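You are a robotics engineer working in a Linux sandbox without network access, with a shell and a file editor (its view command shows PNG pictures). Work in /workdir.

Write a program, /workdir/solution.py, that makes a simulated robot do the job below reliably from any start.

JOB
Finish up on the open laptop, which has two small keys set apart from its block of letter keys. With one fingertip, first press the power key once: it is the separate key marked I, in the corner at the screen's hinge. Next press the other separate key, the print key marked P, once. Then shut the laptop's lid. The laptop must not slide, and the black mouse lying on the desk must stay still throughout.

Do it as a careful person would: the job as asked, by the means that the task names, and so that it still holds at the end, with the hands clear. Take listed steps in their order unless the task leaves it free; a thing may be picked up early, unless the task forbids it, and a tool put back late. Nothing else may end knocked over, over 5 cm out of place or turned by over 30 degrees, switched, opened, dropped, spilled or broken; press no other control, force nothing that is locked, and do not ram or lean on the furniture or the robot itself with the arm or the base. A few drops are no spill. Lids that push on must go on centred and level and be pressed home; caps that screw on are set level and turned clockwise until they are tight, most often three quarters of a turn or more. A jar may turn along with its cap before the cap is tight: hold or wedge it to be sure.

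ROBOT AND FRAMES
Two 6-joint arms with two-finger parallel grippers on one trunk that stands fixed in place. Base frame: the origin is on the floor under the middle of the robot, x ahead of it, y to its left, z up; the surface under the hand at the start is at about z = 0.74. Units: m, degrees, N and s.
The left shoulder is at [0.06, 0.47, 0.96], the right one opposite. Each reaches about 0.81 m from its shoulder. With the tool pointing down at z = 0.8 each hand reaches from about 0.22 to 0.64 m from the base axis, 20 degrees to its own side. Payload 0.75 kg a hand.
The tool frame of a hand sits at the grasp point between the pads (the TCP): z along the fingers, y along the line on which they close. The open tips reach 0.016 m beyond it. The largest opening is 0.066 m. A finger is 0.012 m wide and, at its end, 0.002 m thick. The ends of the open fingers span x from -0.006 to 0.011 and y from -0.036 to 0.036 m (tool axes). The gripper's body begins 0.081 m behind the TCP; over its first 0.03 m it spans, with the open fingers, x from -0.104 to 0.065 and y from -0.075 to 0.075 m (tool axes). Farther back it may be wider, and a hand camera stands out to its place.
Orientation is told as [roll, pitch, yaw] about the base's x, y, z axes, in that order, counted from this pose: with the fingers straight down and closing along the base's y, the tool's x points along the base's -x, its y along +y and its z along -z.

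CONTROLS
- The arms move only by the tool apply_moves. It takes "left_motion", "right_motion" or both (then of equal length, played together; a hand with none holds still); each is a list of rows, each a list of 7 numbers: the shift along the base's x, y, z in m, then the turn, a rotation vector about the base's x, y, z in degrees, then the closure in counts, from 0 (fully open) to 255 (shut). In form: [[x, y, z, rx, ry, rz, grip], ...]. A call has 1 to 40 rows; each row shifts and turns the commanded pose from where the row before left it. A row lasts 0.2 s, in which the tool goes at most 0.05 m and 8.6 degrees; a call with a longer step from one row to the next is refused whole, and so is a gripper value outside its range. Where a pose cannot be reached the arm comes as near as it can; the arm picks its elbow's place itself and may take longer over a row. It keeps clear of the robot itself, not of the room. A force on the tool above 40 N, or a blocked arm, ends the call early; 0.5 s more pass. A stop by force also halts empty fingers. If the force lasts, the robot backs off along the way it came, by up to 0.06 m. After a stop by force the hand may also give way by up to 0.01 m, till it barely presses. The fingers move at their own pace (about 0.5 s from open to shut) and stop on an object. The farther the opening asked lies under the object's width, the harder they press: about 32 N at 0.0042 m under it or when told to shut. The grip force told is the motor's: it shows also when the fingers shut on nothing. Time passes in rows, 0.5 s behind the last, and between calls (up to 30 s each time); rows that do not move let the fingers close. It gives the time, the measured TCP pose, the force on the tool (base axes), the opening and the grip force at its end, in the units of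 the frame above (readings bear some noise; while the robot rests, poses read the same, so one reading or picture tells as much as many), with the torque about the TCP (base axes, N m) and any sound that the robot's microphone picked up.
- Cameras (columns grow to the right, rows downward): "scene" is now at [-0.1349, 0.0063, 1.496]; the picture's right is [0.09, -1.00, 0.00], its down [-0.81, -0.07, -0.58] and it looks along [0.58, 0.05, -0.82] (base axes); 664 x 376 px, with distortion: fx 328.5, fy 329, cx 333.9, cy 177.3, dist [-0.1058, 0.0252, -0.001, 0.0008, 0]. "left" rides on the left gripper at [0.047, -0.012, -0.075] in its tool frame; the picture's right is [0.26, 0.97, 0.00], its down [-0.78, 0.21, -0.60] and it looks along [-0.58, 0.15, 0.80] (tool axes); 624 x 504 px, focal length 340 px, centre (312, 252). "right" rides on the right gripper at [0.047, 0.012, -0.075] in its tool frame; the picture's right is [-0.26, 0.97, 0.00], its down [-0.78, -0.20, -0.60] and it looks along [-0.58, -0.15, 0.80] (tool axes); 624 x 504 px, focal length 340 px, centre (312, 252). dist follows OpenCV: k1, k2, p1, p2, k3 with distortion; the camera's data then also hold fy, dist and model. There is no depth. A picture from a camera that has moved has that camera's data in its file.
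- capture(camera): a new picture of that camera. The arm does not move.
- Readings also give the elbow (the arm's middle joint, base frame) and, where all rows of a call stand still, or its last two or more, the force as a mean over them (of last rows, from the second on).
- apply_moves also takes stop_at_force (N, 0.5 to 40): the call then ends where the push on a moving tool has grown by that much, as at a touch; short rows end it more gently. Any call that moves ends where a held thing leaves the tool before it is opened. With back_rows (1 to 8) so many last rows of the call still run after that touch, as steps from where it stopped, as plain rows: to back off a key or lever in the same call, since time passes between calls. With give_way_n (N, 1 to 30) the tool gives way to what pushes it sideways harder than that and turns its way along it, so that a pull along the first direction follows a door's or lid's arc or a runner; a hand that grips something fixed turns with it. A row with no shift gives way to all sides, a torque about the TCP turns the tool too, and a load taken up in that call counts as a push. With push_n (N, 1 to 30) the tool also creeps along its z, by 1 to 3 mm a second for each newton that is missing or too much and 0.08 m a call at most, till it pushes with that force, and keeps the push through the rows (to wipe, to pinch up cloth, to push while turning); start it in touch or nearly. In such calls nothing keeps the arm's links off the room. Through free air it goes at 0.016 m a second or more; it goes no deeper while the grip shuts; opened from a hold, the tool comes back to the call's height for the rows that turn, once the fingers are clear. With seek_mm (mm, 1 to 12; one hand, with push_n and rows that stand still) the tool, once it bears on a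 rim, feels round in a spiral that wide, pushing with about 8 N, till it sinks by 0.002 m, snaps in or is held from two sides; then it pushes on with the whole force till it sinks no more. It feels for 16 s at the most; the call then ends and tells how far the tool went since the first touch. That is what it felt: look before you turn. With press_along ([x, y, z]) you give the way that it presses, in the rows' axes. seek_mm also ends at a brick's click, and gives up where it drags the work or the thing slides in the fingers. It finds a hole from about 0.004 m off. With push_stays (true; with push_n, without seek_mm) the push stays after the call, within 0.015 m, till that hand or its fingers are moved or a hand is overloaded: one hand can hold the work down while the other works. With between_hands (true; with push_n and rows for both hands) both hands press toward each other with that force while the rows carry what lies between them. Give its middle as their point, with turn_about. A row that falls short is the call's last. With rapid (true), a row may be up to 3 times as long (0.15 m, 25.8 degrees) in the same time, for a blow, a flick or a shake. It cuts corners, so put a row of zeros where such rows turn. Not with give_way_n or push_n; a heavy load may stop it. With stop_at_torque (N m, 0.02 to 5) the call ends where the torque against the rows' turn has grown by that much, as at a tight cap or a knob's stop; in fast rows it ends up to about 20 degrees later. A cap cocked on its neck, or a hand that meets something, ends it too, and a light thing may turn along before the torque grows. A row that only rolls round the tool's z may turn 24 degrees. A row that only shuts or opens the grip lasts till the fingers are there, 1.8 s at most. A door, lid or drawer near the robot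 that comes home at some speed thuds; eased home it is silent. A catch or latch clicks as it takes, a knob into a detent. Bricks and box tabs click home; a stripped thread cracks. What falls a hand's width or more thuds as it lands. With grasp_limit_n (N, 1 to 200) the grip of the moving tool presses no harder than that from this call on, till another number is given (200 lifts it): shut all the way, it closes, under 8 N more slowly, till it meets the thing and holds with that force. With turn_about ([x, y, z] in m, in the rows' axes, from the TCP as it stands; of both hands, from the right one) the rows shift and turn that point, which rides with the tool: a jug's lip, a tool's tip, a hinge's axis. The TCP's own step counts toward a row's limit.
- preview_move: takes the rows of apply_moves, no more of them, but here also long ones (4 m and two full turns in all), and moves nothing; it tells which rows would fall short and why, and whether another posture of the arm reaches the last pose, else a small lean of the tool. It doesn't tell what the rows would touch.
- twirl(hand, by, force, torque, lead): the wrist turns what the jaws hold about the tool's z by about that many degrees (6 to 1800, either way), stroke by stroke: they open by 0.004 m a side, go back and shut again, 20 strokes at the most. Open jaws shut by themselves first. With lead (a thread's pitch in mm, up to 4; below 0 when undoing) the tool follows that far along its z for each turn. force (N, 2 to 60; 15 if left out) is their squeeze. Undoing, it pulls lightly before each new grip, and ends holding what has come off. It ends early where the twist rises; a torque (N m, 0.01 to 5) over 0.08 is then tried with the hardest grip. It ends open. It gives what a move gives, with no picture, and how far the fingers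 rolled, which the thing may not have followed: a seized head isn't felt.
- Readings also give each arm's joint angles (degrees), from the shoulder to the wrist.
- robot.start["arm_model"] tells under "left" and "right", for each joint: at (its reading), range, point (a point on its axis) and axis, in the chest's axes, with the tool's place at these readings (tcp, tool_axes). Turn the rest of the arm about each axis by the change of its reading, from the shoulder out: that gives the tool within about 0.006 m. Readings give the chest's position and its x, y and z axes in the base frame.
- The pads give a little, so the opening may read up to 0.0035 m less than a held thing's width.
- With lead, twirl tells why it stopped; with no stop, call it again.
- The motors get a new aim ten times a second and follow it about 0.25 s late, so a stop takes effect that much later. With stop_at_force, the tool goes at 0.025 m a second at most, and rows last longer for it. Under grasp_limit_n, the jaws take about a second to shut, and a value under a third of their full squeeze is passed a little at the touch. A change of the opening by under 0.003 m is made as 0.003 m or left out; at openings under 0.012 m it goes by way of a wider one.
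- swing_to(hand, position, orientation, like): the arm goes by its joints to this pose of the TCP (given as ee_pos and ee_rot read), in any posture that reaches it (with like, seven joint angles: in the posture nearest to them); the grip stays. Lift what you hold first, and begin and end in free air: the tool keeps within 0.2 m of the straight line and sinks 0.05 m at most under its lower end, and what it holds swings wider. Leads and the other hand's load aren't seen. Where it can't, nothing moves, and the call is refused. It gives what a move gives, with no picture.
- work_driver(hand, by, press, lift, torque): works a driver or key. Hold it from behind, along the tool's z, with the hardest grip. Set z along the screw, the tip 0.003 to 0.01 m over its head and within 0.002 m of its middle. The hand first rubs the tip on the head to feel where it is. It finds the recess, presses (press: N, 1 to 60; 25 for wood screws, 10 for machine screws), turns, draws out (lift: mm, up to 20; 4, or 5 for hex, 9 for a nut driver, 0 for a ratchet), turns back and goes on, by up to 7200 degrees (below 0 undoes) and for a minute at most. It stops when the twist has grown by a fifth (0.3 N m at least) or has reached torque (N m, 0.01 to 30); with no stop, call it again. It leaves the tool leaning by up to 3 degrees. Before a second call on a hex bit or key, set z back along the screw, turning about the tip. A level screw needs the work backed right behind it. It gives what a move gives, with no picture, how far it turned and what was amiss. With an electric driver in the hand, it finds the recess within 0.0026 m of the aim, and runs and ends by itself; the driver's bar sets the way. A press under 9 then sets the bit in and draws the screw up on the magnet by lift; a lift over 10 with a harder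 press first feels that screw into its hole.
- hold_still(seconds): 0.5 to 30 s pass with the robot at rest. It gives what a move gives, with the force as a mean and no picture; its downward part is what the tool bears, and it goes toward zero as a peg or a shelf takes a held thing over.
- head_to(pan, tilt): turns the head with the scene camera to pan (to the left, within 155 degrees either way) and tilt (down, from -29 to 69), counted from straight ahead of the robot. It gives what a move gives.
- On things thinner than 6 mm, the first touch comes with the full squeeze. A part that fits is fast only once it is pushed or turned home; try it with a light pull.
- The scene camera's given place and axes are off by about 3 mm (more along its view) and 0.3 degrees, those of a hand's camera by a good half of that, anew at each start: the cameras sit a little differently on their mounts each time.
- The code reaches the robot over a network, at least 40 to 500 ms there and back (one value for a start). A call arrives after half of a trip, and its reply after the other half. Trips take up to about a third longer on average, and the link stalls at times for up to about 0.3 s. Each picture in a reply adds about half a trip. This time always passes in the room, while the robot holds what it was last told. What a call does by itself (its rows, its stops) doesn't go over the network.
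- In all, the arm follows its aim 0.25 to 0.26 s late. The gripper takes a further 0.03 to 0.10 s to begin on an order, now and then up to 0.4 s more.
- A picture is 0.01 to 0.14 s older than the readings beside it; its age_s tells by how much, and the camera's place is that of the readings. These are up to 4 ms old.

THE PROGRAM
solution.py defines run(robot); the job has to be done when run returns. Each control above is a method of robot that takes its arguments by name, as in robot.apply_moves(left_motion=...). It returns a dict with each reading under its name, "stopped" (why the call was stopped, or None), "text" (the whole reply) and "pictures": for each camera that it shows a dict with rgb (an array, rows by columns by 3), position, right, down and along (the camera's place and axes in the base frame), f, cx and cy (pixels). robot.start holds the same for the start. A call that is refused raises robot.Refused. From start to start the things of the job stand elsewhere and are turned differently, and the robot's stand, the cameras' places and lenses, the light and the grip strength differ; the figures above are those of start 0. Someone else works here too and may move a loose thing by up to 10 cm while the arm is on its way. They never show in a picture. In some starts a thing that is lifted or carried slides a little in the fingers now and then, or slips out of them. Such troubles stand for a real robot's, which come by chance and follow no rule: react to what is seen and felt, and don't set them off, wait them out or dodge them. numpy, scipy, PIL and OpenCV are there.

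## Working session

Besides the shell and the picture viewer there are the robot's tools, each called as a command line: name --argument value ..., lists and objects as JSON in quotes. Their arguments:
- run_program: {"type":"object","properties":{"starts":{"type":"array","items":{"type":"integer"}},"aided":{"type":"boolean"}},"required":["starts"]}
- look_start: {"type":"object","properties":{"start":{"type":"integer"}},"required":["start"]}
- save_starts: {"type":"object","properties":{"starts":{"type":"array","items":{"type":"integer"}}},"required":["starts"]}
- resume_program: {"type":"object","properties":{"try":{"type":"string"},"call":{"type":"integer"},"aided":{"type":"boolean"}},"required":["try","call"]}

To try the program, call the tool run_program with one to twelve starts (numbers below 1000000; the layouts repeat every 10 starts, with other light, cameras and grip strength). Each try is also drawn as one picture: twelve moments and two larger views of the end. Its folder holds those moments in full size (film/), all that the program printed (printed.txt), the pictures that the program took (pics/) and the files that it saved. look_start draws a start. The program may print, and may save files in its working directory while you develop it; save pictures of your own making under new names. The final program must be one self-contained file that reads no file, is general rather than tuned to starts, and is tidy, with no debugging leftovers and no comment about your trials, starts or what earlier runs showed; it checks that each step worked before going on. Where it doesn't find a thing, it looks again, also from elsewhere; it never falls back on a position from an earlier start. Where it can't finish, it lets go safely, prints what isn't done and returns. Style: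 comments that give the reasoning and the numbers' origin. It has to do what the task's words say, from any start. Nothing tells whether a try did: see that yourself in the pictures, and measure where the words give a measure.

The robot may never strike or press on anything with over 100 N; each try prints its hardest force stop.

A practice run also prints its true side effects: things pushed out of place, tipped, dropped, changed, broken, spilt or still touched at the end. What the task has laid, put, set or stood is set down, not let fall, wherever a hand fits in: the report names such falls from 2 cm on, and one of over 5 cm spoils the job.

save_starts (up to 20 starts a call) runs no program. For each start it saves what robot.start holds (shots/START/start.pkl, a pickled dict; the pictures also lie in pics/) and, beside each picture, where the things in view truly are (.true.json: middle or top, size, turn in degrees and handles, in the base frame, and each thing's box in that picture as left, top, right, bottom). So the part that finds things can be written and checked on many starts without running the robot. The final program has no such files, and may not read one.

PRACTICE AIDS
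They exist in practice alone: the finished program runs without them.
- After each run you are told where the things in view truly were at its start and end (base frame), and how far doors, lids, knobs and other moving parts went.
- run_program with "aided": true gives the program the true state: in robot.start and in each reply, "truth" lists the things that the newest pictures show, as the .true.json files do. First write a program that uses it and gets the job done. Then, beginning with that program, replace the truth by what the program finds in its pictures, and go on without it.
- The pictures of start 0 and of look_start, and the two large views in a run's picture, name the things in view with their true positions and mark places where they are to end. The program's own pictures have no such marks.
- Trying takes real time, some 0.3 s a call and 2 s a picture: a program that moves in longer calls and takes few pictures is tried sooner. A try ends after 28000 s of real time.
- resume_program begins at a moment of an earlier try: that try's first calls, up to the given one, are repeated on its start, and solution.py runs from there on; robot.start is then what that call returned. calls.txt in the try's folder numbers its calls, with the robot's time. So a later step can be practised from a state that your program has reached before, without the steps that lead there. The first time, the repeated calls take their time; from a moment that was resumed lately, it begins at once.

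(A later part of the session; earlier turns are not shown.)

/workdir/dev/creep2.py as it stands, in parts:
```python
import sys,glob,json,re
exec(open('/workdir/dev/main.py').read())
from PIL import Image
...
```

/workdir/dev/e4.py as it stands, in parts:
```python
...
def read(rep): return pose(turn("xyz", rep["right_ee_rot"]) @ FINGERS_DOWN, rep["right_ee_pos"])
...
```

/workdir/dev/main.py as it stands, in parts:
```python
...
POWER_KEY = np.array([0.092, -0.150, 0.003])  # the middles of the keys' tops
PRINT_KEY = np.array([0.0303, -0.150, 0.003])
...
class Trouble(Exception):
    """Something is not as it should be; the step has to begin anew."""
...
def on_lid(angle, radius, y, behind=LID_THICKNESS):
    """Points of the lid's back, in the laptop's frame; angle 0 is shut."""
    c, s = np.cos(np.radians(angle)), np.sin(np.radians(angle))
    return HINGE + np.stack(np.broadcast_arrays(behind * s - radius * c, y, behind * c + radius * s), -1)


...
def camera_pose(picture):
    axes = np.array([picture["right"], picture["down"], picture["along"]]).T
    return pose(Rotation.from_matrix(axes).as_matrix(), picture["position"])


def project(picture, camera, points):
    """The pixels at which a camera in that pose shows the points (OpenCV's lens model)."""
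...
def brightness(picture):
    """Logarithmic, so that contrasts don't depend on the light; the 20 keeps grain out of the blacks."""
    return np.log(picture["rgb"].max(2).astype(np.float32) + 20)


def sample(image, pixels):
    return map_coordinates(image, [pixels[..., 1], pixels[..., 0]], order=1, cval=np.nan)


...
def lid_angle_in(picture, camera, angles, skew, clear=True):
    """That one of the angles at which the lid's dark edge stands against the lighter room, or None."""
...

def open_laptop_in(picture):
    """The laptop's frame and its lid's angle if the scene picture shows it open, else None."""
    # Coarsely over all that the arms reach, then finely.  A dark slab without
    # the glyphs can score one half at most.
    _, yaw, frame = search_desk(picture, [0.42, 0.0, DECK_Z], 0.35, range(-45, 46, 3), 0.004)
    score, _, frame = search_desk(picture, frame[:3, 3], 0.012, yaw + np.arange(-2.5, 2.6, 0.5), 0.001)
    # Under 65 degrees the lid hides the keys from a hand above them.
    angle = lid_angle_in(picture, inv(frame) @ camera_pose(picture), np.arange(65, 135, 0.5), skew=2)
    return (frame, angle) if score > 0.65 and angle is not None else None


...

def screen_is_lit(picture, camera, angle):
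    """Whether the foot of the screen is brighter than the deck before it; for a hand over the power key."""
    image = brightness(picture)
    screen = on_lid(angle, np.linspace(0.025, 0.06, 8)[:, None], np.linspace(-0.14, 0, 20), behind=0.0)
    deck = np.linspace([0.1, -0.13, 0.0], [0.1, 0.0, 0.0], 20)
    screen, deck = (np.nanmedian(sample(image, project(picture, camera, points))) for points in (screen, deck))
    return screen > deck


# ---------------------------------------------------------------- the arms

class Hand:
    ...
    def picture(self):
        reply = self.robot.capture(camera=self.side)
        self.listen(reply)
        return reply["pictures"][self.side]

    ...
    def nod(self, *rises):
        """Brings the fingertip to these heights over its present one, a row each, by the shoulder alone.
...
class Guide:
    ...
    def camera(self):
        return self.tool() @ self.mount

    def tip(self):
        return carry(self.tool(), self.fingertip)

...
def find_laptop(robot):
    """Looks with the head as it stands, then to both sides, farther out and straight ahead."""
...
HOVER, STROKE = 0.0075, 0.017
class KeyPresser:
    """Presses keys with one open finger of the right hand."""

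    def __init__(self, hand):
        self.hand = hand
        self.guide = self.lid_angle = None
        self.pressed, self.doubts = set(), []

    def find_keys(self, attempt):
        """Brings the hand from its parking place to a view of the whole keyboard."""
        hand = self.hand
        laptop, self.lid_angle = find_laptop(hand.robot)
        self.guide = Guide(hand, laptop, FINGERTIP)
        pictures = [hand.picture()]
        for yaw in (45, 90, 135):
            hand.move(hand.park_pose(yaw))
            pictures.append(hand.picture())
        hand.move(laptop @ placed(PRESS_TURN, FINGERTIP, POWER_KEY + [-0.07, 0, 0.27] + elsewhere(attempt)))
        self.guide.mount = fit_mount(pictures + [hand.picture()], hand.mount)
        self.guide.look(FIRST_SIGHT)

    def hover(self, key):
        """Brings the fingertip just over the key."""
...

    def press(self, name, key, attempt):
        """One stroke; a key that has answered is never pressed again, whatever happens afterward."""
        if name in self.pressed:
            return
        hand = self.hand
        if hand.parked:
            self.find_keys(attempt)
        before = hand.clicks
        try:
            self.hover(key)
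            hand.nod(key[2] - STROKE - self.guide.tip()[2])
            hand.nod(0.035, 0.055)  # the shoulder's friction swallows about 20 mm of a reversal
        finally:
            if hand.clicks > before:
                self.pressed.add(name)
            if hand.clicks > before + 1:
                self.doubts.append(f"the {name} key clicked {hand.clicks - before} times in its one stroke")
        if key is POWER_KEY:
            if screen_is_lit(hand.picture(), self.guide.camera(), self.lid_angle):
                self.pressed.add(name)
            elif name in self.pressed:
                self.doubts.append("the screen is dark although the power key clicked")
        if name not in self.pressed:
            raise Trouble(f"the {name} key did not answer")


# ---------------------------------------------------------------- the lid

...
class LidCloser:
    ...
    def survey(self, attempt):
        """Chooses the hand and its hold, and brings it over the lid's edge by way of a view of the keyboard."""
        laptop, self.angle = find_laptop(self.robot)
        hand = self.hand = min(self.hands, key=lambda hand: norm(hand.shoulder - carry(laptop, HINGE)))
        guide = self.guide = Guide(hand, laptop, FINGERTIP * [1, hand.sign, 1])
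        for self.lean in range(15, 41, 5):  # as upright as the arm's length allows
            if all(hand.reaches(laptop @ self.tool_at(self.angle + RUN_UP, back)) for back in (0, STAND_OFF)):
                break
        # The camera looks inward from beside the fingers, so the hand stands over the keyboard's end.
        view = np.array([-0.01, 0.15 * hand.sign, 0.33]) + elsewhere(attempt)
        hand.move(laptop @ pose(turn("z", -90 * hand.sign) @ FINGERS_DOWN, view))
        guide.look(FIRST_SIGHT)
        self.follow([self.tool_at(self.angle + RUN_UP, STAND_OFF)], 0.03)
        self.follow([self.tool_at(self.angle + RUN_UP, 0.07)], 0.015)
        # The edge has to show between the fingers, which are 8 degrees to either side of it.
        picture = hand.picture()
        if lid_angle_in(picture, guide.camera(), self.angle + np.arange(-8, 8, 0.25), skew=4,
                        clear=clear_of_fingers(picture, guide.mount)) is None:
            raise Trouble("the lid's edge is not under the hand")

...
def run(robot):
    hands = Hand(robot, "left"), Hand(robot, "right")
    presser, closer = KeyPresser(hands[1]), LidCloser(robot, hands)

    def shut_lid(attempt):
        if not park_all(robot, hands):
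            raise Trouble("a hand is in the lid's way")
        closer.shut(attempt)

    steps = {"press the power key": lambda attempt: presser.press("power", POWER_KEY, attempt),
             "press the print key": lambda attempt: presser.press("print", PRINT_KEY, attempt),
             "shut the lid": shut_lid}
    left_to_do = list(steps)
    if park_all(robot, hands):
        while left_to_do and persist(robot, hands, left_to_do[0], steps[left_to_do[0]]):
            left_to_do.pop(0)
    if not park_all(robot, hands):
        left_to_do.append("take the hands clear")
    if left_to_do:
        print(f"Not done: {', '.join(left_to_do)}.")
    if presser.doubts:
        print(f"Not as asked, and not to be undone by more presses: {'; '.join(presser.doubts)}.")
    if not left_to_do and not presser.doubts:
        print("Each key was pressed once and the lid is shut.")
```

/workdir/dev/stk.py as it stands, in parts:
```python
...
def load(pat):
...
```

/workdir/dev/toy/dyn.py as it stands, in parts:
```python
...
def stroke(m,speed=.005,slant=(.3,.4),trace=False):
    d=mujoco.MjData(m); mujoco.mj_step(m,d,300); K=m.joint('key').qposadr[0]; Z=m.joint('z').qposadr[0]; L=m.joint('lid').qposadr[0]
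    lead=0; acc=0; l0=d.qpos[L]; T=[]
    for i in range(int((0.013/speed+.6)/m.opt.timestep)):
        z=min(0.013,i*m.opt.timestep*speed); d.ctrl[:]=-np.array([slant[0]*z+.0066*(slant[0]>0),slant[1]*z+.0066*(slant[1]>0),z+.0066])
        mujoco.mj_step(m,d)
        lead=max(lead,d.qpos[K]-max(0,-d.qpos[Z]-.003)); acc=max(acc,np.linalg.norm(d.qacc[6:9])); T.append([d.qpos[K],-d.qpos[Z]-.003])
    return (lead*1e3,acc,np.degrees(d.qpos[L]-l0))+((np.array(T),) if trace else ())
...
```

```bash
cd /workdir; python - <<'E'
s=open('dev/main.py').read()
def rep(a,b):
    global s
    assert s.count(a)==1,a
    s=s.replace(a,b)
a=s.index('def screen_is_lit'); b=s.index('# ---------------------------------------------------------------- the arms')
lit=s[a:b]; s=s[:a]+s[b:]
lit=lit.replace('Whether the foot of the screen is brighter than the deck before it; for a hand over the power key.',
                'Whether the foot of the screen, by the power key, is brighter than the deck before it.')
rep('def open_laptop_in(picture):\n    """The laptop\'s frame and its lid\'s angle if the scene picture shows it open, else None."""',
    lit+'def open_laptop_in(picture):\n    """The laptop\'s frame, its lid\'s angle and whether its screen is lit; None unless the picture shows it open."""')
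rep('''    angle = lid_angle_in(picture, inv(frame) @ camera_pose(picture), np.arange(65, 135, 0.5), skew=2)
    return (frame, angle) if score > 0.65 and angle is not None else None
''','''    camera = inv(frame) @ camera_pose(picture)
    angle = lid_angle_in(picture, camera, np.arange(65, 135, 0.5), skew=2)
    if score < 0.65 or angle is None:
        return None
    return frame, angle, screen_is_lit(picture, camera, angle)
''')
rep('laptop, self.lid_angle = find_laptop(hand.robot)','laptop, self.lid_angle, _ = find_laptop(hand.robot)')
rep('laptop, self.angle = find_laptop(self.robot)','laptop, self.angle, _ = find_laptop(self.robot)')
rep('''    """Presses keys with one open finger of the right hand."""
''','''    """Presses keys with one open finger of the right hand.  A key that has answered is never pressed again."""
''')
rep('''        self.pressed, self.doubts = set(), []
''','''        self.clicks = {"power": 0, "print": 0}
        self.left_dark = False
''')
a=s.index('    def press(self, name, key, attempt):'); b=s.index('# ---------------------------------------------------------------- the lid')
s=s[:a]+'''    def stroke(self, name, key, attempt):
        """One stroke at the key; its clicks are counted even if a stop cuts it short."""
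        hand = self.hand
        if hand.parked:
            self.find_keys(attempt)
        before = hand.clicks
        try:
            self.hover(key)
            hand.nod(key[2] - STROKE - self.guide.tip()[2])
            hand.nod(0.035, 0.055)  # the shoulder's friction swallows about 20 mm of a reversal
        finally:
            self.clicks[name] += hand.clicks - before

    def screen_lit(self):
        """Asks the hand's camera, or the scene camera while the hand is parked."""
        if self.hand.parked:
            return find_laptop(self.hand.robot)[2]
        return screen_is_lit(self.hand.picture(), self.guide.camera(), self.lid_angle)

    def press_power(self, attempt):
        # An attempt that was cut short may have lit the screen without a click being heard.
        if not (self.clicks["power"] or attempt > 0 and self.screen_lit()):
            self.stroke("power", POWER_KEY, attempt)
        if not self.screen_lit():
            if not self.clicks["power"]:
                raise Trouble("the power key did not answer")
            self.left_dark = True

    def press_print(self, attempt):
        if not self.clicks["print"]:
            self.stroke("print", PRINT_KEY, attempt)
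        if not self.clicks["print"]:
            raise Trouble("the print key did not answer")

    def faults(self):
        """What shows that a key may have counted more than once."""
        faults = [f"the {name} key clicked {count} times in its one stroke"
                  for name, count in self.clicks.items() if count > 1]
        if self.left_dark:
            faults.append("the screen stayed dark although the power key clicked")
        return faults


'''+s[b:]
rep('''    steps = {"press the power key": lambda attempt: presser.press("power", POWER_KEY, attempt),
             "press the print key": lambda attempt: presser.press("print", PRINT_KEY, attempt),
''','''    steps = {"press the power key": presser.press_power,
             "press the print key": presser.press_print,
''')
rep('''    if presser.doubts:
        print(f"Not as asked, and not to be undone by more presses: {'; '.join(presser.doubts)}.")
    if not left_to_do and not presser.doubts:
''','''    if faults := presser.faults():
        print(f"Not as asked, and not to be undone by more presses: {'; '.join(faults)}.")
    if not left_to_do and not faults:
''')
open('dev/main.py','w').write(s)
E
cat > dev/litchk.py <<'E'
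import sys,glob,json
exec(open('/workdir/dev/main.py').read())
from PIL import Image
def margin(p,r):
    cam=inv(r[0])@camera_pose(p); im=brightness(p)
    sc=on_lid(r[1], np.linspace(0.025, 0.06, 8)[:, None], np.linspace(-0.14, 0, 20), behind=0.0); dk=np.linspace([0.1, -0.13, 0.0], [0.1, 0.0, 0.0], 20)
    a,b=(np.nanmedian(sample(im,project(p,cam,q))) for q in (sc,dk)); return a-b
for pat in sys.argv[1:]:
  for run in sorted(glob.glob(f'runs/{pat}*')):
    out=[]
    for f in sorted(glob.glob(run+'/pics/*scene.png'))[1:]:
        j=json.load(open(f[:-3]+'json')); j['rgb']=np.array(Image.open(f).convert('RGB')); r=open_laptop_in(j)
        out.append('shut' if r is None else f"{'LIT' if r[2] else 'dark'}({margin(j,r):+.2f})")
    print(run[-3:],*out)
E
python dev/litchk.py 047 050; awk 'length>120' dev/main.py
```

```text
100 dark(-0.83) LIT(+1.22) shut
101 dark(-0.79) LIT(+1.23) shut
102 dark(-0.82) LIT(+1.22) shut
103 dark(-0.76) dark(-0.75) dark(-0.77) shut shut
104 dark(-0.85) LIT(+1.15) shut
105 dark(-0.79) LIT(+1.19) shut
106 dark(-0.80) LIT(+1.21) shut
107 dark(-0.88) LIT(+1.17) shut
108 dark(-0.79) LIT(+1.23) shut
109 dark(-0.83) LIT(+1.23) shut shut
110 dark(-0.75) LIT(+1.26) shut
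111 dark(-0.90) LIT(+1.21) shut
112 dark(-0.86) LIT(+1.22) shut
113 dark(-0.82) LIT(+1.23) shut
114 dark(-0.72) LIT(+1.19) shut
115 dark(-0.84) dark(-0.84) dark(-0.84) shut
116 dark(-0.80) LIT(+1.13) shut
117 dark(-0.83) LIT(+1.24) shut
118 dark(-0.79) LIT(+1.22) shut
119 dark(-0.86) LIT(+1.21) shut
```

```bash
cd /workdir; ls; ls dev; wc -l dev/main.py; cat dev/main.py
```

```text
dev
pics
runs
shots
solution.py
start0
a37.py
a45.py
agg.py
avg.py
ba.py
brief.sh
chk.py
comp.py
comp_006_start0.npy
comp_006_start4.npy
comp_006_start8.npy
comp_007_start1.npy
comp_007_start2.npy
creep.py
creep2.py
cyc.py
e2.py
e3.py
e4.py
e5.py
e6.py
edgepics.py
edges.pkl
edges.py
exp11.py
exp14.py
exp17.py
exp18.py
exp19.py
exp20.py
exp21.py
exp22.py
exp24.py
exp25.py
exp26.py
exp27.py
exp28.py
exp29.py
exp3.py
exp30.py
exp31.py
exp33.py
exp34.py
exp35.py
exp36.py
exp38.py
exp39.py
exp40.py
exp42.py
exp44.py
exp45.py
exp48.py
exp5.py
exp6.py
exp7.py
exp9.py
expbase.py
expbase2.py
final_v1.py
fing.py
k2.py
kin.py
lib.py
litchk.py
m2.py
m_left.png
m_right.png
m_scene.png
main.py
main_old.py
main_v2.py
main_v3.py
main_v4.py
mk.py
mont.py
mouse.py
n.sh
o.py
par.py
par2.py
plot.py
reach.py
rec.py
rect.py
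replay.py
scenes.pkl
seq.py
sheet.py
sing.py
sites.py
st.py
st2.py
stk.py
sum.py
t.png
t1.py
t2.py
t3.py
t4.py
t5.py
t6.py
tips.py
toy
tr.py
v.py
vis.py
wrap.py
z.py
725 dev/main.py
"""Press a laptop's power key, then its print key, then shut its lid.

The scene camera finds the laptop to a few millimetres.  The arms' readings are
off by more than a key is wide, so each hand is then guided by its own camera,
which takes its true place from the white glyphs on the keys.  One fingertip of
the right hand presses the keys; one hand takes the lid's edge between its open
fingers and leads it down.

Lengths are in metres, angles in degrees, poses are 4x4 matrices.  The laptop's
frame has its origin in the middle of the deck, x toward the hinge, y to the
user's left and z up.
"""
import cv2
import numpy as np
from numpy.linalg import inv, norm
from scipy.ndimage import map_coordinates
from scipy.optimize import least_squares
from scipy.spatial import cKDTree
from scipy.spatial.transform import Rotation

# The laptop's build, in its own frame.  Where it stands is found from pictures.
DECK_Z = 0.759  # desk at 0.74, plus the mat, plus a 16 mm body
HALF_DEPTH, HALF_WIDTH = 0.122, 0.172
HINGE = np.array([0.119, 0.0, 0.005])
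LID_LENGTH, LID_THICKNESS = 0.238, 0.0075
POWER_KEY = np.array([0.092, -0.150, 0.003])  # the middles of the keys' tops
PRINT_KEY = np.array([0.0303, -0.150, 0.003])
LETTERS = [[0.0733 - 0.022 * row, 0.1486 - 0.0045 * row - 0.0234 * col, -0.001]
           for row, count in enumerate((10, 9, 9, 7)) for col in range(count)]
GLYPHS = np.array(LETTERS + [POWER_KEY, PRINT_KEY])

# The open finger on the tool's +y side: the end of its outline as the hand's
# camera sees it, and the point of it that touches things (tool axes).
FINGER = np.array([[10.5, 50.0, -5.0], [8.1, 33.9, 16.6], [-2.2, 33.6, 15.8], [-10.6, 36.1, -5.0]]) / 1000
FINGERTIP = np.array([-0.001, 0.0345, 0.016])
FINGERS_DOWN = np.diag([-1.0, 1.0, -1.0])
UP = np.array([0.0, 0.0, 1.0])

# How far the glyphs may lie from where a hand's camera expects them: 6 degrees
# of error in the readings at 0.4 m, plus some millimetres; and, once the camera
# has been located, less than the pitch of the keys.
FIRST_SIGHT, FOLLOWING = 0.07, 0.018
ATTEMPTS = 4  # at each step of the job


class Trouble(Exception):
    """Something is not as it should be; the step has to begin anew."""


# ---------------------------------------------------------------- geometry

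def pose(rotation=np.eye(3), position=(0, 0, 0)):
    matrix = np.eye(4)
    matrix[:3, :3], matrix[:3, 3] = rotation, position
    return matrix


def turn(axes, degrees):
    return Rotation.from_euler(axes, degrees, degrees=True).as_matrix()


def spin(vector):
    """The rotation by a rotation vector in radians."""
    return Rotation.from_rotvec(vector).as_matrix()


def carry(frame, points):
    return np.asarray(points, float) @ frame[:3, :3].T + frame[:3, 3]


def shifted(frame, shift):
    return pose(frame[:3, :3], frame[:3, 3] + shift)


def placed(rotation, point, where):
    """The pose of that rotation which puts the tool's `point` at `where`."""
    return pose(rotation, where - rotation @ point)


def on_lid(angle, radius, y, behind=LID_THICKNESS):
    """Points of the lid's back, in the laptop's frame; angle 0 is shut."""
    c, s = np.cos(np.radians(angle)), np.sin(np.radians(angle))
    return HINGE + np.stack(np.broadcast_arrays(behind * s - radius * c, y, behind * c + radius * s), -1)


# ---------------------------------------------------------------- pictures

def camera_pose(picture):
    axes = np.array([picture["right"], picture["down"], picture["along"]]).T
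    return pose(Rotation.from_matrix(axes).as_matrix(), picture["position"])


def project(picture, camera, points):
    """The pixels at which a camera in that pose shows the points (OpenCV's lens model)."""
    local = carry(inv(camera), points)
    depth = np.maximum(local[..., 2], 1e-3)
    x, y = np.clip(local[..., 0] / depth, -2, 2), np.clip(local[..., 1] / depth, -2, 2)
    k1, k2, p1, p2, k3 = picture.get("dist", (0,) * 5)
    r2 = x * x + y * y
    k = 1 + r2 * (k1 + r2 * (k2 + r2 * k3))
    u = x * k + 2 * p1 * x * y + p2 * (r2 + 2 * x * x)
    v = y * k + 2 * p2 * x * y + p1 * (r2 + 2 * y * y)
    return np.stack([picture["f"] * u + picture["cx"] - 0.5,
                     picture.get("fy", picture["f"]) * v + picture["cy"] - 0.5], -1)


def plan_view(picture, camera, image, xs, ys):
    """The image redrawn as if the plane z = 0 were seen from straight above."""
    x, y = np.meshgrid(xs, ys, indexing="ij")
    pixels = project(picture, camera, np.stack([x, y, 0 * x], -1)).astype(np.float32)
    return cv2.remap(image.astype(np.float32), pixels[..., 0], pixels[..., 1], cv2.INTER_LINEAR)


def brightness(picture):
    """Logarithmic, so that contrasts don't depend on the light; the 20 keeps grain out of the blacks."""
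    return np.log(picture["rgb"].max(2).astype(np.float32) + 20)


def sample(image, pixels):
    return map_coordinates(image, [pixels[..., 1], pixels[..., 0]], order=1, cval=np.nan)


def search_desk(picture, around, span, yaws, cell):
    """The best (score, yaw, frame) of a dark slab with a block of light glyphs, within span of around."""
    # The slab's front face shows as 7 mm more of it; the side of the hinge is
    # left out, since the dark screen rises there.
    xs = np.arange(-HALF_DEPTH - 0.03, HALF_DEPTH - 0.005, cell)
    ys = np.arange(-HALF_WIDTH - 0.02, HALF_WIDTH + 0.02, cell)
    x, y = np.meshgrid(xs, ys, indexing="ij")

    def detail(image):
        """Keeps what has about the size of a glyph."""
        return cv2.GaussianBlur(image, (0, 0), 0.002 / cell) - cv2.GaussianBlur(image, (0, 0), 0.009 / cell)

    outside = np.maximum(-HALF_DEPTH - 0.007 - x, abs(y) - HALF_WIDTH)
    slab = np.clip(outside / cell + 0.5, 0, 1).astype(np.float32)
    dots = sum(np.exp(-((x - gx) ** 2 + (y - gy) ** 2) / (2 * 0.004 ** 2)) for gx, gy, _ in GLYPHS)
    (top, bottom), (left, right) = np.searchsorted(xs, [-0.01, 0.09]), np.searchsorted(ys, [-0.16, 0.16])
    dots = detail(dots.astype(np.float32))[top:bottom, left:right]

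    n = int(span / cell)
    wide_x, wide_y = (v[0] + cell * np.arange(-n, len(v) + n) for v in (xs, ys))
    image, found = brightness(picture), []
    for yaw in yaws:
        frame = pose(turn("z", yaw), around)
        plan = plan_view(picture, inv(frame) @ camera_pose(picture), image, wide_x, wide_y)
        block = detail(plan)[top:bottom + 2 * n, left:right + 2 * n]
        score = (cv2.matchTemplate(plan, slab, cv2.TM_CCOEFF_NORMED)
                 + cv2.matchTemplate(block, dots, cv2.TM_CCOEFF_NORMED)) / 2
        row, col = np.unravel_index(score.argmax(), score.shape)
        found.append((score.max(), yaw, frame @ pose(position=[(row - n) * cell, (col - n) * cell, 0])))
    return max(found, key=lambda entry: entry[0])


def lid_angle_in(picture, camera, angles, skew, clear=True):
    """That one of the angles at which the lid's dark edge stands against the lighter room, or None."""
    # The edge may run askew, by `skew` degrees at its ends, since the camera's pose is uncertain.
    ys = np.linspace(-0.16, 0.16, 80)
    trials = angles[:, None, None] + np.arange(-skew, skew + 0.1, 0.5)[:, None] * ys / 0.16
    edge, beyond = (project(picture, camera, on_lid(trials + more, LID_LENGTH, ys)) for more in (0, 1))
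    across = (edge[..., -1:, ::-1] - edge[..., :1, ::-1]) * [1, -1]
    across = across * ((beyond - edge) * across).sum(-1, keepdims=True)
    across *= 2 / np.maximum(norm(across, axis=-1, keepdims=True), 1e-9)
    # Saturating, so that only a step along most of the edge counts.
    image = np.where(clear, brightness(picture), np.nan)
    step = np.tanh(sample(image, edge + across) - sample(image, edge - across))
    scores = (np.nansum(step, -1) / np.maximum(np.isfinite(step).sum(-1), 20)).max(1)
    return angles[scores.argmax()] if scores.max() > 0.3 else None


def screen_is_lit(picture, camera, angle):
    """Whether the foot of the screen, by the power key, is brighter than the deck before it."""
    image = brightness(picture)
    screen = on_lid(angle, np.linspace(0.025, 0.06, 8)[:, None], np.linspace(-0.14, 0, 20), behind=0.0)
    deck = np.linspace([0.1, -0.13, 0.0], [0.1, 0.0, 0.0], 20)
    screen, deck = (np.nanmedian(sample(image, project(picture, camera, points))) for points in (screen, deck))
    return screen > deck


def open_laptop_in(picture):
    """The laptop's frame, its lid's angle and whether its screen is lit; None unless the picture shows it open."""
    # Coarsely over all that the arms reach, then finely.  A dark slab without
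    # the glyphs can score one half at most.
    _, yaw, frame = search_desk(picture, [0.42, 0.0, DECK_Z], 0.35, range(-45, 46, 3), 0.004)
    score, _, frame = search_desk(picture, frame[:3, 3], 0.012, yaw + np.arange(-2.5, 2.6, 0.5), 0.001)
    # Under 65 degrees the lid hides the keys from a hand above them.
    camera = inv(frame) @ camera_pose(picture)
    angle = lid_angle_in(picture, camera, np.arange(65, 135, 0.5), skew=2)
    if score < 0.65 or angle is None:
        return None
    return frame, angle, screen_is_lit(picture, camera, angle)


def finger_outlines(picture, mount):
    return [project(picture, mount, FINGER * [1, side, 1]) for side in (-1, 1)]


def clear_of_fingers(picture, mount):
    """True at the pixels that the hand's own fingers don't cover."""
    mask = np.zeros(picture["rgb"].shape[:2], np.uint8)
    for upper, a, b, lower in finger_outlines(picture, mount):
        corners = np.array([a + 20 * (upper - a), a, b, b + 20 * (lower - b)]).astype(np.int32)
        cv2.fillPoly(mask, [corners], 1)
    return cv2.dilate(mask, np.ones((7, 7), np.uint8)) == 0


def fit_mount(pictures, mount):
    """Shifts a hand camera's given place until the fingers' outlines fit those in its pictures."""
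    # The dark fingers stay put while the background changes, so the brightest
    # of several pictures shows their whole outline.
    picture = pictures[0]
    image = cv2.GaussianBlur(np.max([p["rgb"].max(2) for p in pictures], 0).astype(np.float32), (0, 0), 1.0)
    points, outward = [], []
    for side, outline in zip((-1, 1), finger_outlines(picture, mount)):
        corners = FINGER * [1, side, 1]
        for i in range(3):
            along = (outline[i + 1] - outline[i]) / norm(outline[i + 1] - outline[i])
            points += list(np.linspace(corners[i], corners[i + 1], 14)[2:-2])
            outward += [side * np.array([-along[1], along[0]])] * 10
    # Over three times the mount's stated error in steps of 1 mm, then in steps of 0.2 mm.
    for span, count, width in ((0.009, 19, 3.0), (0.001, 11, 1.0)):
        shifts = np.stack(np.meshgrid(*[np.linspace(-span, span, count)] * 3), -1).reshape(-1, 1, 3)
        pixels, across = project(picture, mount, points - shifts), width * np.array(outward)
        contrast = (sample(image, pixels + across) - sample(image, pixels - across)).mean(1)
        mount = shifted(mount, shifts[contrast.argmax(), 0])
    return mount


def find_marks(picture, camera, clear, margin):
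    """The middles of light marks of a glyph's size (4 to 16 mm) on the deck's plane."""
    cell = 0.0005
    xs = np.arange(-0.01 - margin, 0.105 + margin, cell)
    ys = np.arange(-0.165 - margin, 0.165 + margin, cell)
    grey = plan_view(picture, camera, picture["rgb"].mean(2), xs, ys)
    seen = plan_view(picture, camera, clear, xs, ys) > 0.99
    if not seen.any():
        return np.empty((0, 3))
    grey = cv2.GaussianBlur(np.where(seen, grey, np.median(grey[seen])), (0, 0), 0.8)
    seen = cv2.erode(seen.astype(np.uint8), np.ones((3, 3), np.uint8)) > 0
    # An opening wider than any stroke leaves the ground; a mark is half again as bright.
    ground = cv2.blur(cv2.morphologyEx(grey, cv2.MORPH_OPEN, np.ones((17, 17), np.uint8)), (5, 5))
    lift = (grey - ground) / (ground + 15)
    _, labels, boxes, _ = cv2.connectedComponentsWithStats((lift > 0.3).astype(np.uint8))
    marks = []
    for label, (col, row, width, height, area) in enumerate(boxes):
        box = np.s_[row:row + height, col:col + width]
        if label == 0 or not (8 <= height <= 32 and width <= 32 and area >= 12):
            continue
        mark = np.where(labels[box] == label, lift[box], 0)
        if mark.max() < 0.5 or not seen[box][mark > 0].all():
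            continue
        # Glyphs are centred on their keys by their boxes, not by their ink.
        rows, cols = np.nonzero(mark > 0.5 * np.percentile(mark[mark > 0], 90))
        marks.append([xs[row] + cell * (rows.min() + rows.max()) / 2,
                      ys[col] + cell * (cols.min() + cols.max()) / 2, 0.0])
    return np.array(marks).reshape(-1, 3)


def pair_glyphs(picture, camera, pixels, gate):
    """The glyphs that have a mark within gate (m) of them, and those marks' pixels."""
    gap, nearest = cKDTree(pixels).query(project(picture, camera, GLYPHS))
    glyphs = np.nonzero(gap * abs(carry(inv(camera), GLYPHS)[:, 2]) / picture["f"] < gate)[0]
    return glyphs, pixels[nearest[glyphs]]


def fit_camera(picture, start, points, pixels, stiffness):
    """The pose that shows points at pixels; a turn from start costs stiffness pixels a radian."""
    def moved(v):
        return pose(spin(v[:3]) @ start[:3, :3], start[:3, 3] + v[3:])

    def misses(v):
        return np.r_[(project(picture, moved(v), points) - pixels).ravel(), stiffness * v[:3]]

    return moved(least_squares(misses, np.zeros(6), loss="soft_l1", x_scale=[1, 1, 1, 0.15, 0.15, 0.15]).x)


def settle_camera(picture, camera, pixels, stiffness):
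    """Pairs and fits by turns, from a third of the keys' pitch down; gives the pose and the glyphs that fit."""
    fitted = camera
    for gate in (0.008, 0.005, 0.002):
        glyphs, seen = pair_glyphs(picture, fitted, pixels, gate)
        if len(glyphs) < 4:
            return camera, glyphs[:0]
        fitted = fit_camera(picture, camera, GLYPHS[glyphs], seen, stiffness)
    return fitted, pair_glyphs(picture, fitted, pixels, 0.0015)[0]


def glyphs_in_view(picture, camera, clear):
    corners = GLYPHS[:, None] + 0.007 * np.array([[1, 1, 0], [1, -1, 0], [-1, 1, 0], [-1, -1, 0]])
< truncated lines 406-530 >
...Guide:
    """Knows where a hand truly is in the laptop's frame, and steers one of its fingertips there."""

    def __init__(self, hand, laptop, fingertip):
        self.hand, self.laptop, self.fingertip = hand, laptop, fingertip
        self.mount = hand.mount  # where the camera truly sits on the tool
        # What the readings are off by.  The turn is mostly the wrist's and rides
        # with the tool, so it is kept apart from the fingertip's shift.
        self.tilt, self.shift = np.eye(3), np.zeros(3)

    def tool(self):
        read = inv(self.laptop) @ self.hand.read
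        return placed(read[:3, :3] @ self.tilt, self.fingertip, carry(read, self.fingertip) + self.shift)

    def camera(self):
        return self.tool() @ self.mount

    def tip(self):
        return carry(self.tool(), self.fingertip)

    def look(self, reach=FOLLOWING):
        """Takes a picture and renews the corrections; the laptop is lost if the glyphs don't fit."""
        picture = self.hand.picture()
        clear = clear_of_fingers(picture, self.mount)
        # Close to the deck few glyphs may be in view; over so short a way the readings will do.
        if self.tip()[2] > 0.03 or glyphs_in_view(picture, self.camera(), clear).sum() >= 6:
            camera = locate_camera(picture, self.camera(), clear, reach)
            if camera is None:
                raise Trouble("the keys are not where they were last seen")
            tool = camera @ inv(self.mount)
            self.tilt = self.tilt @ self.tool()[:3, :3].T @ tool[:3, :3]
            self.shift = self.shift + carry(tool, self.fingertip) - self.tip()
        return picture

    def aim_for(self, where, rotation=None):
        """The command that takes the fingertip to `where`, if the arm trails it as it does now."""
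        axes, aim = self.laptop[:3, :3], self.hand.aim
        change = np.eye(3) if rotation is None else axes @ rotation @ self.tool()[:3, :3].T @ axes.T
        return placed(change @ aim[:3, :3], self.fingertip, carry(aim, self.fingertip) + axes @ (where - self.tip()))

    def steer(self, where, rotation=None, reach=FOLLOWING):
        self.hand.move(self.aim_for(where, rotation), step=0.015)
        return self.look(reach)


def glance(robot):
    return open_laptop_in(robot.capture(camera="scene")["pictures"]["scene"])


def find_laptop(robot):
    """Looks with the head as it stands, then to both sides, farther out and straight ahead."""
    for head in (None, (25, 48), (-25, 48), (0, 35), (0, 50)):
        if head:
            robot.head_to(pan=head[0], tilt=head[1])
        if found := glance(robot):
            return found
    raise Trouble("no open laptop is in sight")


def elsewhere(attempt):
    """A shift that gives each new attempt another point of view."""
    return np.array([[0, 0, 0], [-0.02, 0.04, 0], [-0.03, -0.03, 0.02], [0, 0.02, -0.03]][attempt % 4])


# ---------------------------------------------------------------- the keys

# The hand is turned round, so that its slim side faces the screen, leans away
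# from the screen by 25 degrees, and is rolled so that the idle finger passes
# 14 mm (66 mm x sin 12) above the letter keys.
PRESS_TURN = turn("xyz", [12, -25, 12]) @ turn("z", 180) @ FINGERS_DOWN
KEY_TRAVEL = 0.003
# A key that dwells at its switching point may bounce and count twice.  So the
# stroke begins HOVER over the key: 3 mm for error in the tip's height, and the
# rest to gather speed.  Its aim lies STROKE under the key's top: the travel,
# the same 3 mm, and 11 mm, which the soft joints turn into about 8 N.
HOVER, STROKE = 0.0075, 0.017


class KeyPresser:
    """Presses keys with one open finger of the right hand.  A key that has answered is never pressed again."""

    def __init__(self, hand):
        self.hand = hand
        self.guide = self.lid_angle = None
        self.clicks = {"power": 0, "print": 0}
        self.left_dark = False

    def find_keys(self, attempt):
        """Brings the hand from its parking place to a view of the whole keyboard."""
        hand = self.hand
        laptop, self.lid_angle, _ = find_laptop(hand.robot)
        self.guide = Guide(hand, laptop, FINGERTIP)
        pictures = [hand.picture()]
        for yaw in (45, 90, 135):
            hand.move(hand.park_pose(yaw))
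            pictures.append(hand.picture())
        hand.move(laptop @ placed(PRESS_TURN, FINGERTIP, POWER_KEY + [-0.07, 0, 0.27] + elsewhere(attempt)))
        self.guide.mount = fit_mount(pictures + [hand.picture()], hand.mount)
        self.guide.look(FIRST_SIGHT)

    def hover(self, key):
        """Brings the fingertip just over the key."""
        hand, guide = self.hand, self.guide
        # The upper places lie back from the screen.  The last steps all go down,
        # so that the joints' slack is taken up before the stroke.
        guide.steer(key + [-0.04, 0, 0.14], PRESS_TURN, FIRST_SIGHT)
        bottom, offset = key - KEY_TRAVEL * UP, np.zeros(3)
        for _ in range(4):
            guide.steer(key + [-0.012, 0, 0.075], PRESS_TURN)
            # A nod runs aslant, so it sets out beside the key, from 21 mm over the end of its travel.
            for above in (0.027, 0.010, 0.0):
                slant = guide.laptop[:3, :3].T @ hand.nod_direction()
                guide.steer(bottom + slant * 0.021 + UP * above - offset)
            hand.nod(*np.linspace(0, key[2] + HOVER - guide.tip()[2], 6)[1:])
            guide.look()
            gap = guide.tip() - bottom
            miss = gap - slant * gap[2]
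            # Within a quarter of the key's width, with a run-up that is neither too short nor a blow.
            if norm(miss) < 0.0035 and HOVER / 1.5 < gap[2] - KEY_TRAVEL < HOVER * 1.5:
                return
            offset += miss / 2  # the other half is chance
            hand.nod(0.035, 0.055)
        raise Trouble("the fingertip does not come to rest over the key")

    def stroke(self, name, key, attempt):
        """One stroke at the key; its clicks are counted even if a stop cuts it short."""
        hand = self.hand
        if hand.parked:
            self.find_keys(attempt)
        before = hand.clicks
        try:
            self.hover(key)
            hand.nod(key[2] - STROKE - self.guide.tip()[2])
            hand.nod(0.035, 0.055)  # the shoulder's friction swallows about 20 mm of a reversal
        finally:
            self.clicks[name] += hand.clicks - before

    def screen_lit(self):
        """Asks the hand's camera, or the scene camera while the hand is parked."""
        if self.hand.parked:
            return find_laptop(self.hand.robot)[2]
        return screen_is_lit(self.hand.picture(), self.guide.camera(), self.lid_angle)

    def press_power(self, attempt):
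        # An attempt that was cut short may have lit the screen without a click being heard.
        if not (self.clicks["power"] or attempt > 0 and self.screen_lit()):
            self.stroke("power", POWER_KEY, attempt)
        if not self.screen_lit():
            if not self.clicks["power"]:
                raise Trouble("the power key did not answer")
            self.left_dark = True

    def press_print(self, attempt):
        if not self.clicks["print"]:
            self.stroke("print", PRINT_KEY, attempt)
        if not self.clicks["print"]:
            raise Trouble("the print key did not answer")

    def faults(self):
        """What shows that a key may have counted more than once."""
        faults = [f"the {name} key clicked {count} times in its one stroke"
                  for name, count in self.clicks.items() if count > 1]
        if self.left_dark:
            faults.append("the screen stayed dark although the power key clicked")
        return faults


# ---------------------------------------------------------------- the lid

# The lid's edge rides between the open fingers, and only the far fingertip bears
# on it.  Nothing is gripped, so an error in the arc cannot drag the laptop.
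# Meanwhile the fingertip slides toward the hinge, so that its friction holds the
# laptop down; sliding outward, it would rock the laptop and shake the mouse.  It
# starts 16 mm inside the edge, a margin for error, and ends 50 mm inside, so
# that the edge passes the near finger with the same margin.
SPIRAL = (30, 110), (LID_LENGTH - 0.050, LID_LENGTH - 0.016)  # angles, and the radii at them
PUSH_Y = 0.10  # toward the hand's own side, for reach; 7 cm of the lid are left beyond it
RUN_UP = 10  # degrees behind the lid, 38 mm there: that puts the edge midway between the fingers
STAND_OFF = 0.11  # drawn back this far, the fingers are well clear of the edge


class LidCloser:
    """Leads the lid down with the hand that is nearer to it."""

    def __init__(self, robot, hands):
        self.robot, self.hands = robot, hands
        self.hand = self.guide = self.lean = self.angle = None

    def tool_at(self, angle, drawn_back=0.0):
        """The pose with the far fingertip on the lid's back at that angle, or drawn back from there."""
        # The fingers point away from the shoulder for reach, and straight down toward the end.
        axis = np.cross(HINGE - carry(inv(self.guide.laptop), self.hand.shoulder), UP)
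        lean = np.radians(self.lean) * np.clip((angle - 20) / 70, 0, 1)
        rotation = spin(axis / norm(axis) * lean) @ turn("z", -90 * self.hand.sign) @ FINGERS_DOWN
        where = on_lid(angle, np.interp(angle, *SPIRAL), PUSH_Y * self.hand.sign)
        return placed(rotation, self.guide.fingertip + [0, 0, drawn_back], where)

    def follow(self, tools, step):
        self.hand.move(*[self.guide.aim_for(carry(tool, self.guide.fingertip), tool[:3, :3]) for tool in tools],
                       step=step)

    def survey(self, attempt):
        """Chooses the hand and its hold, and brings it over the lid's edge by way of a view of the keyboard."""
        laptop, self.angle, _ = find_laptop(self.robot)
        hand = self.hand = min(self.hands, key=lambda hand: norm(hand.shoulder - carry(laptop, HINGE)))
        guide = self.guide = Guide(hand, laptop, FINGERTIP * [1, hand.sign, 1])
        for self.lean in range(15, 41, 5):  # as upright as the arm's length allows
            if all(hand.reaches(laptop @ self.tool_at(self.angle + RUN_UP, back)) for back in (0, STAND_OFF)):
                break
        # The camera looks inward from beside the fingers, so the hand stands over the keyboard's end.
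        view = np.array([-0.01, 0.15 * hand.sign, 0.33]) + elsewhere(attempt)
        hand.move(laptop @ pose(turn("z", -90 * hand.sign) @ FINGERS_DOWN, view))
        guide.look(FIRST_SIGHT)
        self.follow([self.tool_at(self.angle + RUN_UP, STAND_OFF)], 0.03)
        self.follow([self.tool_at(self.angle + RUN_UP, 0.07)], 0.015)
        # The edge has to show between the fingers, which are 8 degrees to either side of it.
        picture = hand.picture()
        if lid_angle_in(picture, guide.camera(), self.angle + np.arange(-8, 8, 0.25), skew=4,
                        clear=clear_of_fingers(picture, guide.mount)) is None:
            raise Trouble("the lid's edge is not under the hand")

    def lead_down(self):
        """Takes the edge between the fingers and follows its arc until the lid is nearly shut."""
        start = self.angle + RUN_UP
        self.follow([self.tool_at(start, 0.07), self.tool_at(start)], 0.012)
        # One degree a row (2 cm/s) until the finger bears on the lid, then two.
        angles = np.r_[np.arange(start, max(6, self.angle - 5), -1.0), np.arange(self.angle - 5, 6, -2.0)]
        try:
            self.follow([self.tool_at(angle) for angle in angles], 0.02)
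        finally:
            x, _, z = self.guide.tip() - HINGE
            self.angle = min(self.angle, np.degrees(np.arctan2(z, -x)))

    def gap(self):
        """The fingertip's height over the back of a shut lid."""
        return self.guide.tip()[2] - HINGE[2] - LID_THICKNESS

    def ease_home(self):
        """Lowers the fingertip, at last by 2 mm (5 N) at a time, until it stalls at the height of a shut lid."""
        hand, free = self.hand, self.hand.force[2]
        for _ in range(20):
            before = self.gap()
            hand.move(shifted(hand.aim, -max(0.002, before / 3) * UP), step=0.002)
            free = min(free, hand.force[2])
            # The height may be out by some millimetres, so the force has to rise as well.
            if before - self.gap() < 0.001 and hand.force[2] > free + 3 and self.gap() < 0.008:
                return
        raise Trouble("the lid does not come home")

    def shut(self, attempt):
        if self.guide is None or glance(self.robot):
            self.survey(attempt)
        else:  # part way down the lid hides the keys; it stands where the finger left it
            self.follow([self.tool_at(self.angle + RUN_UP, STAND_OFF)], 0.03)
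        self.lead_down()
        self.ease_home()
        self.hand.park()
        if glance(self.robot):
            raise Trouble("the laptop is still open")


# ---------------------------------------------------------------- the job

def park_all(robot, hands):
    """Takes the hands clear; tells whether they got there."""
    for hand in hands:
        for _ in range(ATTEMPTS):
            try:
                if not hand.parked:
                    hand.park()
            except (Trouble, robot.Refused) as trouble:
                print(f"Parking the {hand.side} hand: {trouble}.")
    return all(hand.parked for hand in hands)


def persist(robot, hands, name, step):
    """Tries a step until it works, each time anew from the parking places; tells whether it did."""
    for attempt in range(ATTEMPTS):
        try:
            step(attempt)
            return True
        except (Trouble, robot.Refused) as trouble:
            print(f"While trying to {name}: {trouble}.")
            if not park_all(robot, hands):
                break
    return False


def run(robot):
    hands = Hand(robot, "left"), Hand(robot, "right")
    presser, closer = KeyPresser(hands[1]), LidCloser(robot, hands)

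    def shut_lid(attempt):
        if not park_all(robot, hands):
            raise Trouble("a hand is in the lid's way")
        closer.shut(attempt)

    steps = {"press the power key": presser.press_power,
             "press the print key": presser.press_print,
             "shut the lid": shut_lid}
    left_to_do = list(steps)
    if park_all(robot, hands):
        while left_to_do and persist(robot, hands, left_to_do[0], steps[left_to_do[0]]):
            left_to_do.pop(0)
    if not park_all(robot, hands):
        left_to_do.append("take the hands clear")
    if left_to_do:
        print(f"Not done: {', '.join(left_to_do)}.")
    if faults := presser.faults():
        print(f"Not as asked, and not to be undone by more presses: {'; '.join(faults)}.")
    if not left_to_do and not faults:
        print("Each key was pressed once and the lid is shut.")
```

```bash
cd /workdir; sed -n 280,415p dev/main.py
```

```text
    for gate in (0.008, 0.005, 0.002):
        glyphs, seen = pair_glyphs(picture, fitted, pixels, gate)
        if len(glyphs) < 4:
            return camera, glyphs[:0]
        fitted = fit_camera(picture, camera, GLYPHS[glyphs], seen, stiffness)
    return fitted, pair_glyphs(picture, fitted, pixels, 0.0015)[0]


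def glyphs_in_view(picture, camera, clear):
    corners = GLYPHS[:, None] + 0.007 * np.array([[1, 1, 0], [1, -1, 0], [-1, 1, 0], [-1, -1, 0]])
    return sample(clear.astype(float), project(picture, camera, corners)).min(1) > 0.99


def locate_camera(picture, guess, clear, reach):
    """A hand camera's true pose in the laptop's frame, or None if the glyphs aren't within reach of the guess."""
    marks = find_marks(picture, guess, clear, reach)
    if len(marks) < 4:
        return None
    # Any mark may be any glyph.  The letters form a grid, so shifts by a whole
    # key score nearly as well as the right one: the best six are fitted in full.
    first = reach > FOLLOWING
    tree, guesses = cKDTree(marks[:, :2]), []
    for yaw in range(-9, 10, 3) if first else [0]:
        model = (GLYPHS @ turn("z", yaw).T)[:, :2]
        shifts = (marks[:, None, :2] - model).reshape(-1, 2)
        shifts = shifts[norm(shifts, axis=1) < reach]
        scores = np.exp(-(tree.query(model + shifts[:, None])[0] / 0.005) ** 2).sum(1)
        guesses += [(score, yaw, shift) for score, shift in zip(scores, shifts)]
    pixels, taken, fits = project(picture, guess, marks), [], [(None, [])]
    for _, yaw, shift in sorted(guesses, key=lambda entry: -entry[0]):
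        if len(taken) < 6 and all(norm(shift - other) > 0.012 for other in taken):
            taken.append(shift)
            start = inv(pose(turn("z", yaw), [*shift, 0])) @ guess
            fits.append(settle_camera(picture, start, pixels, 10 if first else 60))
    camera, glyphs = max(fits, key=lambda fit: len(fit[1]))
    if len(glyphs) < (20 if first else 4):
        return None
    # The two separate keys lie off the grid, so they expose a fit that is a key out.
    in_view = glyphs_in_view(picture, camera, clear)
    matched = np.isin(np.arange(len(GLYPHS)), glyphs)
    keys_agree = matched[-2:].any() or not (first or in_view[-2:].any())
    return camera if keys_agree and (matched & in_view).sum() >= 0.7 * in_view.sum() else None


# ---------------------------------------------------------------- the arms

class Hand:
    """One arm, its fingers always open.  `aim` is the commanded pose, `read` the pose as its motors tell it."""

    def __init__(self, robot, side):
        self.robot, self.side = robot, side
        self.sign = 1 if side == "left" else -1
        self.model = robot.start["arm_model"][side]
        self.shoulder = np.add(self.model["point"][1], robot.start["chest position"])
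        self.clicks, self.parked = 0, False
        self.take_readings(robot.start)
        self.aim = self.read
        self.mount = inv(self.read) @ camera_pose(robot.start["pictures"][side])

    def take_readings(self, reply):
        self.read = pose(turn("xyz", reply[f"{self.side}_ee_rot"]) @ FINGERS_DOWN, reply[f"{self.side}_ee_pos"])
        self.force = reply[f"{self.side}_wrist_force"]
        self.swivel = reply[f"{self.side}_joint angles"][0]

    def listen(self, reply):
        self.clicks += sum(line.count("click") for line in reply["text"].splitlines() if line.startswith("heard"))

    def picture(self):
        reply = self.robot.capture(camera=self.side)
        self.listen(reply)
        return reply["pictures"][self.side]

    def move(self, *poses, step=0.03, roughly=False):
        """Goes straight through the poses, by at most step and 7.5 degrees a row (the limit is 8.6)."""
        rows, last, self.parked = [], self.aim, False
        for target in poses:
            shift = target[:3, 3] - last[:3, 3]
            twist = Rotation.from_matrix(target[:3, :3] @ last[:3, :3].T).as_rotvec(degrees=True)
            count = max(1, int(np.ceil(max(norm(shift) / step, norm(twist) / 7.5))))
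            rows += [[*(shift / count).tolist(), *(twist / count).tolist(), 0]] * count
            last = target
        for first in range(0, len(rows), 40):
            reply = self.robot.apply_moves(**{f"{self.side}_motion": rows[first:first + 40]})
            self.listen(reply)
            self.take_readings(reply)
            if reply["stopped"] or "out of reach" in reply["text"] and not roughly:
                self.aim = self.read
                raise Trouble(f"the {self.side} arm fell short ({reply['stopped'] or 'out of reach'})")
        self.aim = last

    def shoulder_axis(self):
        """The axis of the second joint, which the first one carries round."""
        first, second = np.array(self.model["axis"][:2])
        return spin(np.radians(self.swivel - self.model["at"][0]) * first) @ second

    def nod_direction(self):
        """The way that the fingertip goes in a nod, for each unit of rise."""
        way = np.cross(self.shoulder_axis(), carry(self.aim, FINGERTIP) - self.shoulder)
        return way / way[2]

    def nod(self, *rises):
        """Brings the fingertip to these heights over its present one, a row each, by the shoulder alone.

        In a straight move several joints stick and let go by turns, and the tip
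        wanders by millimetres.  With one joint moving, it keeps to one line.
        """
        axis = self.shoulder_axis()
        per_metre = axis / np.cross(axis, carry(self.aim, FINGERTIP) - self.shoulder)[2]
        self.move(*[placed(spin(per_metre * rise), self.shoulder, self.shoulder) @ self.aim for rise in rises],
                  step=0.049)

    def reaches(self, tool):
        """Whether the wrist gets there with the elbow bent by 45 degrees; straighter, friction reads as 30 N."""
        _, shoulder, _, elbow, _, wrist, _ = np.array(self.model["point"])
        centre = carry(tool, [0, 0, -norm(wrist - self.model["tcp"])])
        return norm(centre - self.shoulder) < 0.92 * (norm(elbow - shoulder) + norm(wrist - elbow))

    def park_pose(self, yaw=0):
        """Near its own shoulder, high over the desk and out of the scene camera's way."""
        return pose(turn("z", yaw) @ FINGERS_DOWN, self.shoulder + [0.18, -0.16 * self.sign, 0.16])

    def park(self):
        """Straight up until the fingers are above an upright lid, then aside."""
        raised = shifted(self.aim, UP * max(0.0, DECK_Z + LID_LENGTH + 0.08 - self.aim[2, 3]))
        # The right wrist may be round by half a turn, and has to unwind the way it came.
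        yaw = Rotation.from_matrix(self.aim[:3, :3] @ FINGERS_DOWN).as_euler("zyx", degrees=True)[0]
        yaw = (yaw + 135) % 360 - 135 if self.side == "right" else yaw
        self.move(raised, self.park_pose(yaw / 2), self.park_pose(), roughly=True)
        # Rows are relative, so whatever one fell short by would stay; this call is absolute.
        self.take_readings(self.robot.swing_to(hand=self.side, position=self.aim[:3, 3].tolist(), orientation=[0, 0, 0],
                                               like=self.robot.start[f"{self.side}_joint angles"]))
        self.parked = True


class Guide:
    """Knows where a hand truly is in the laptop's frame, and steers one of its fingertips there."""
```

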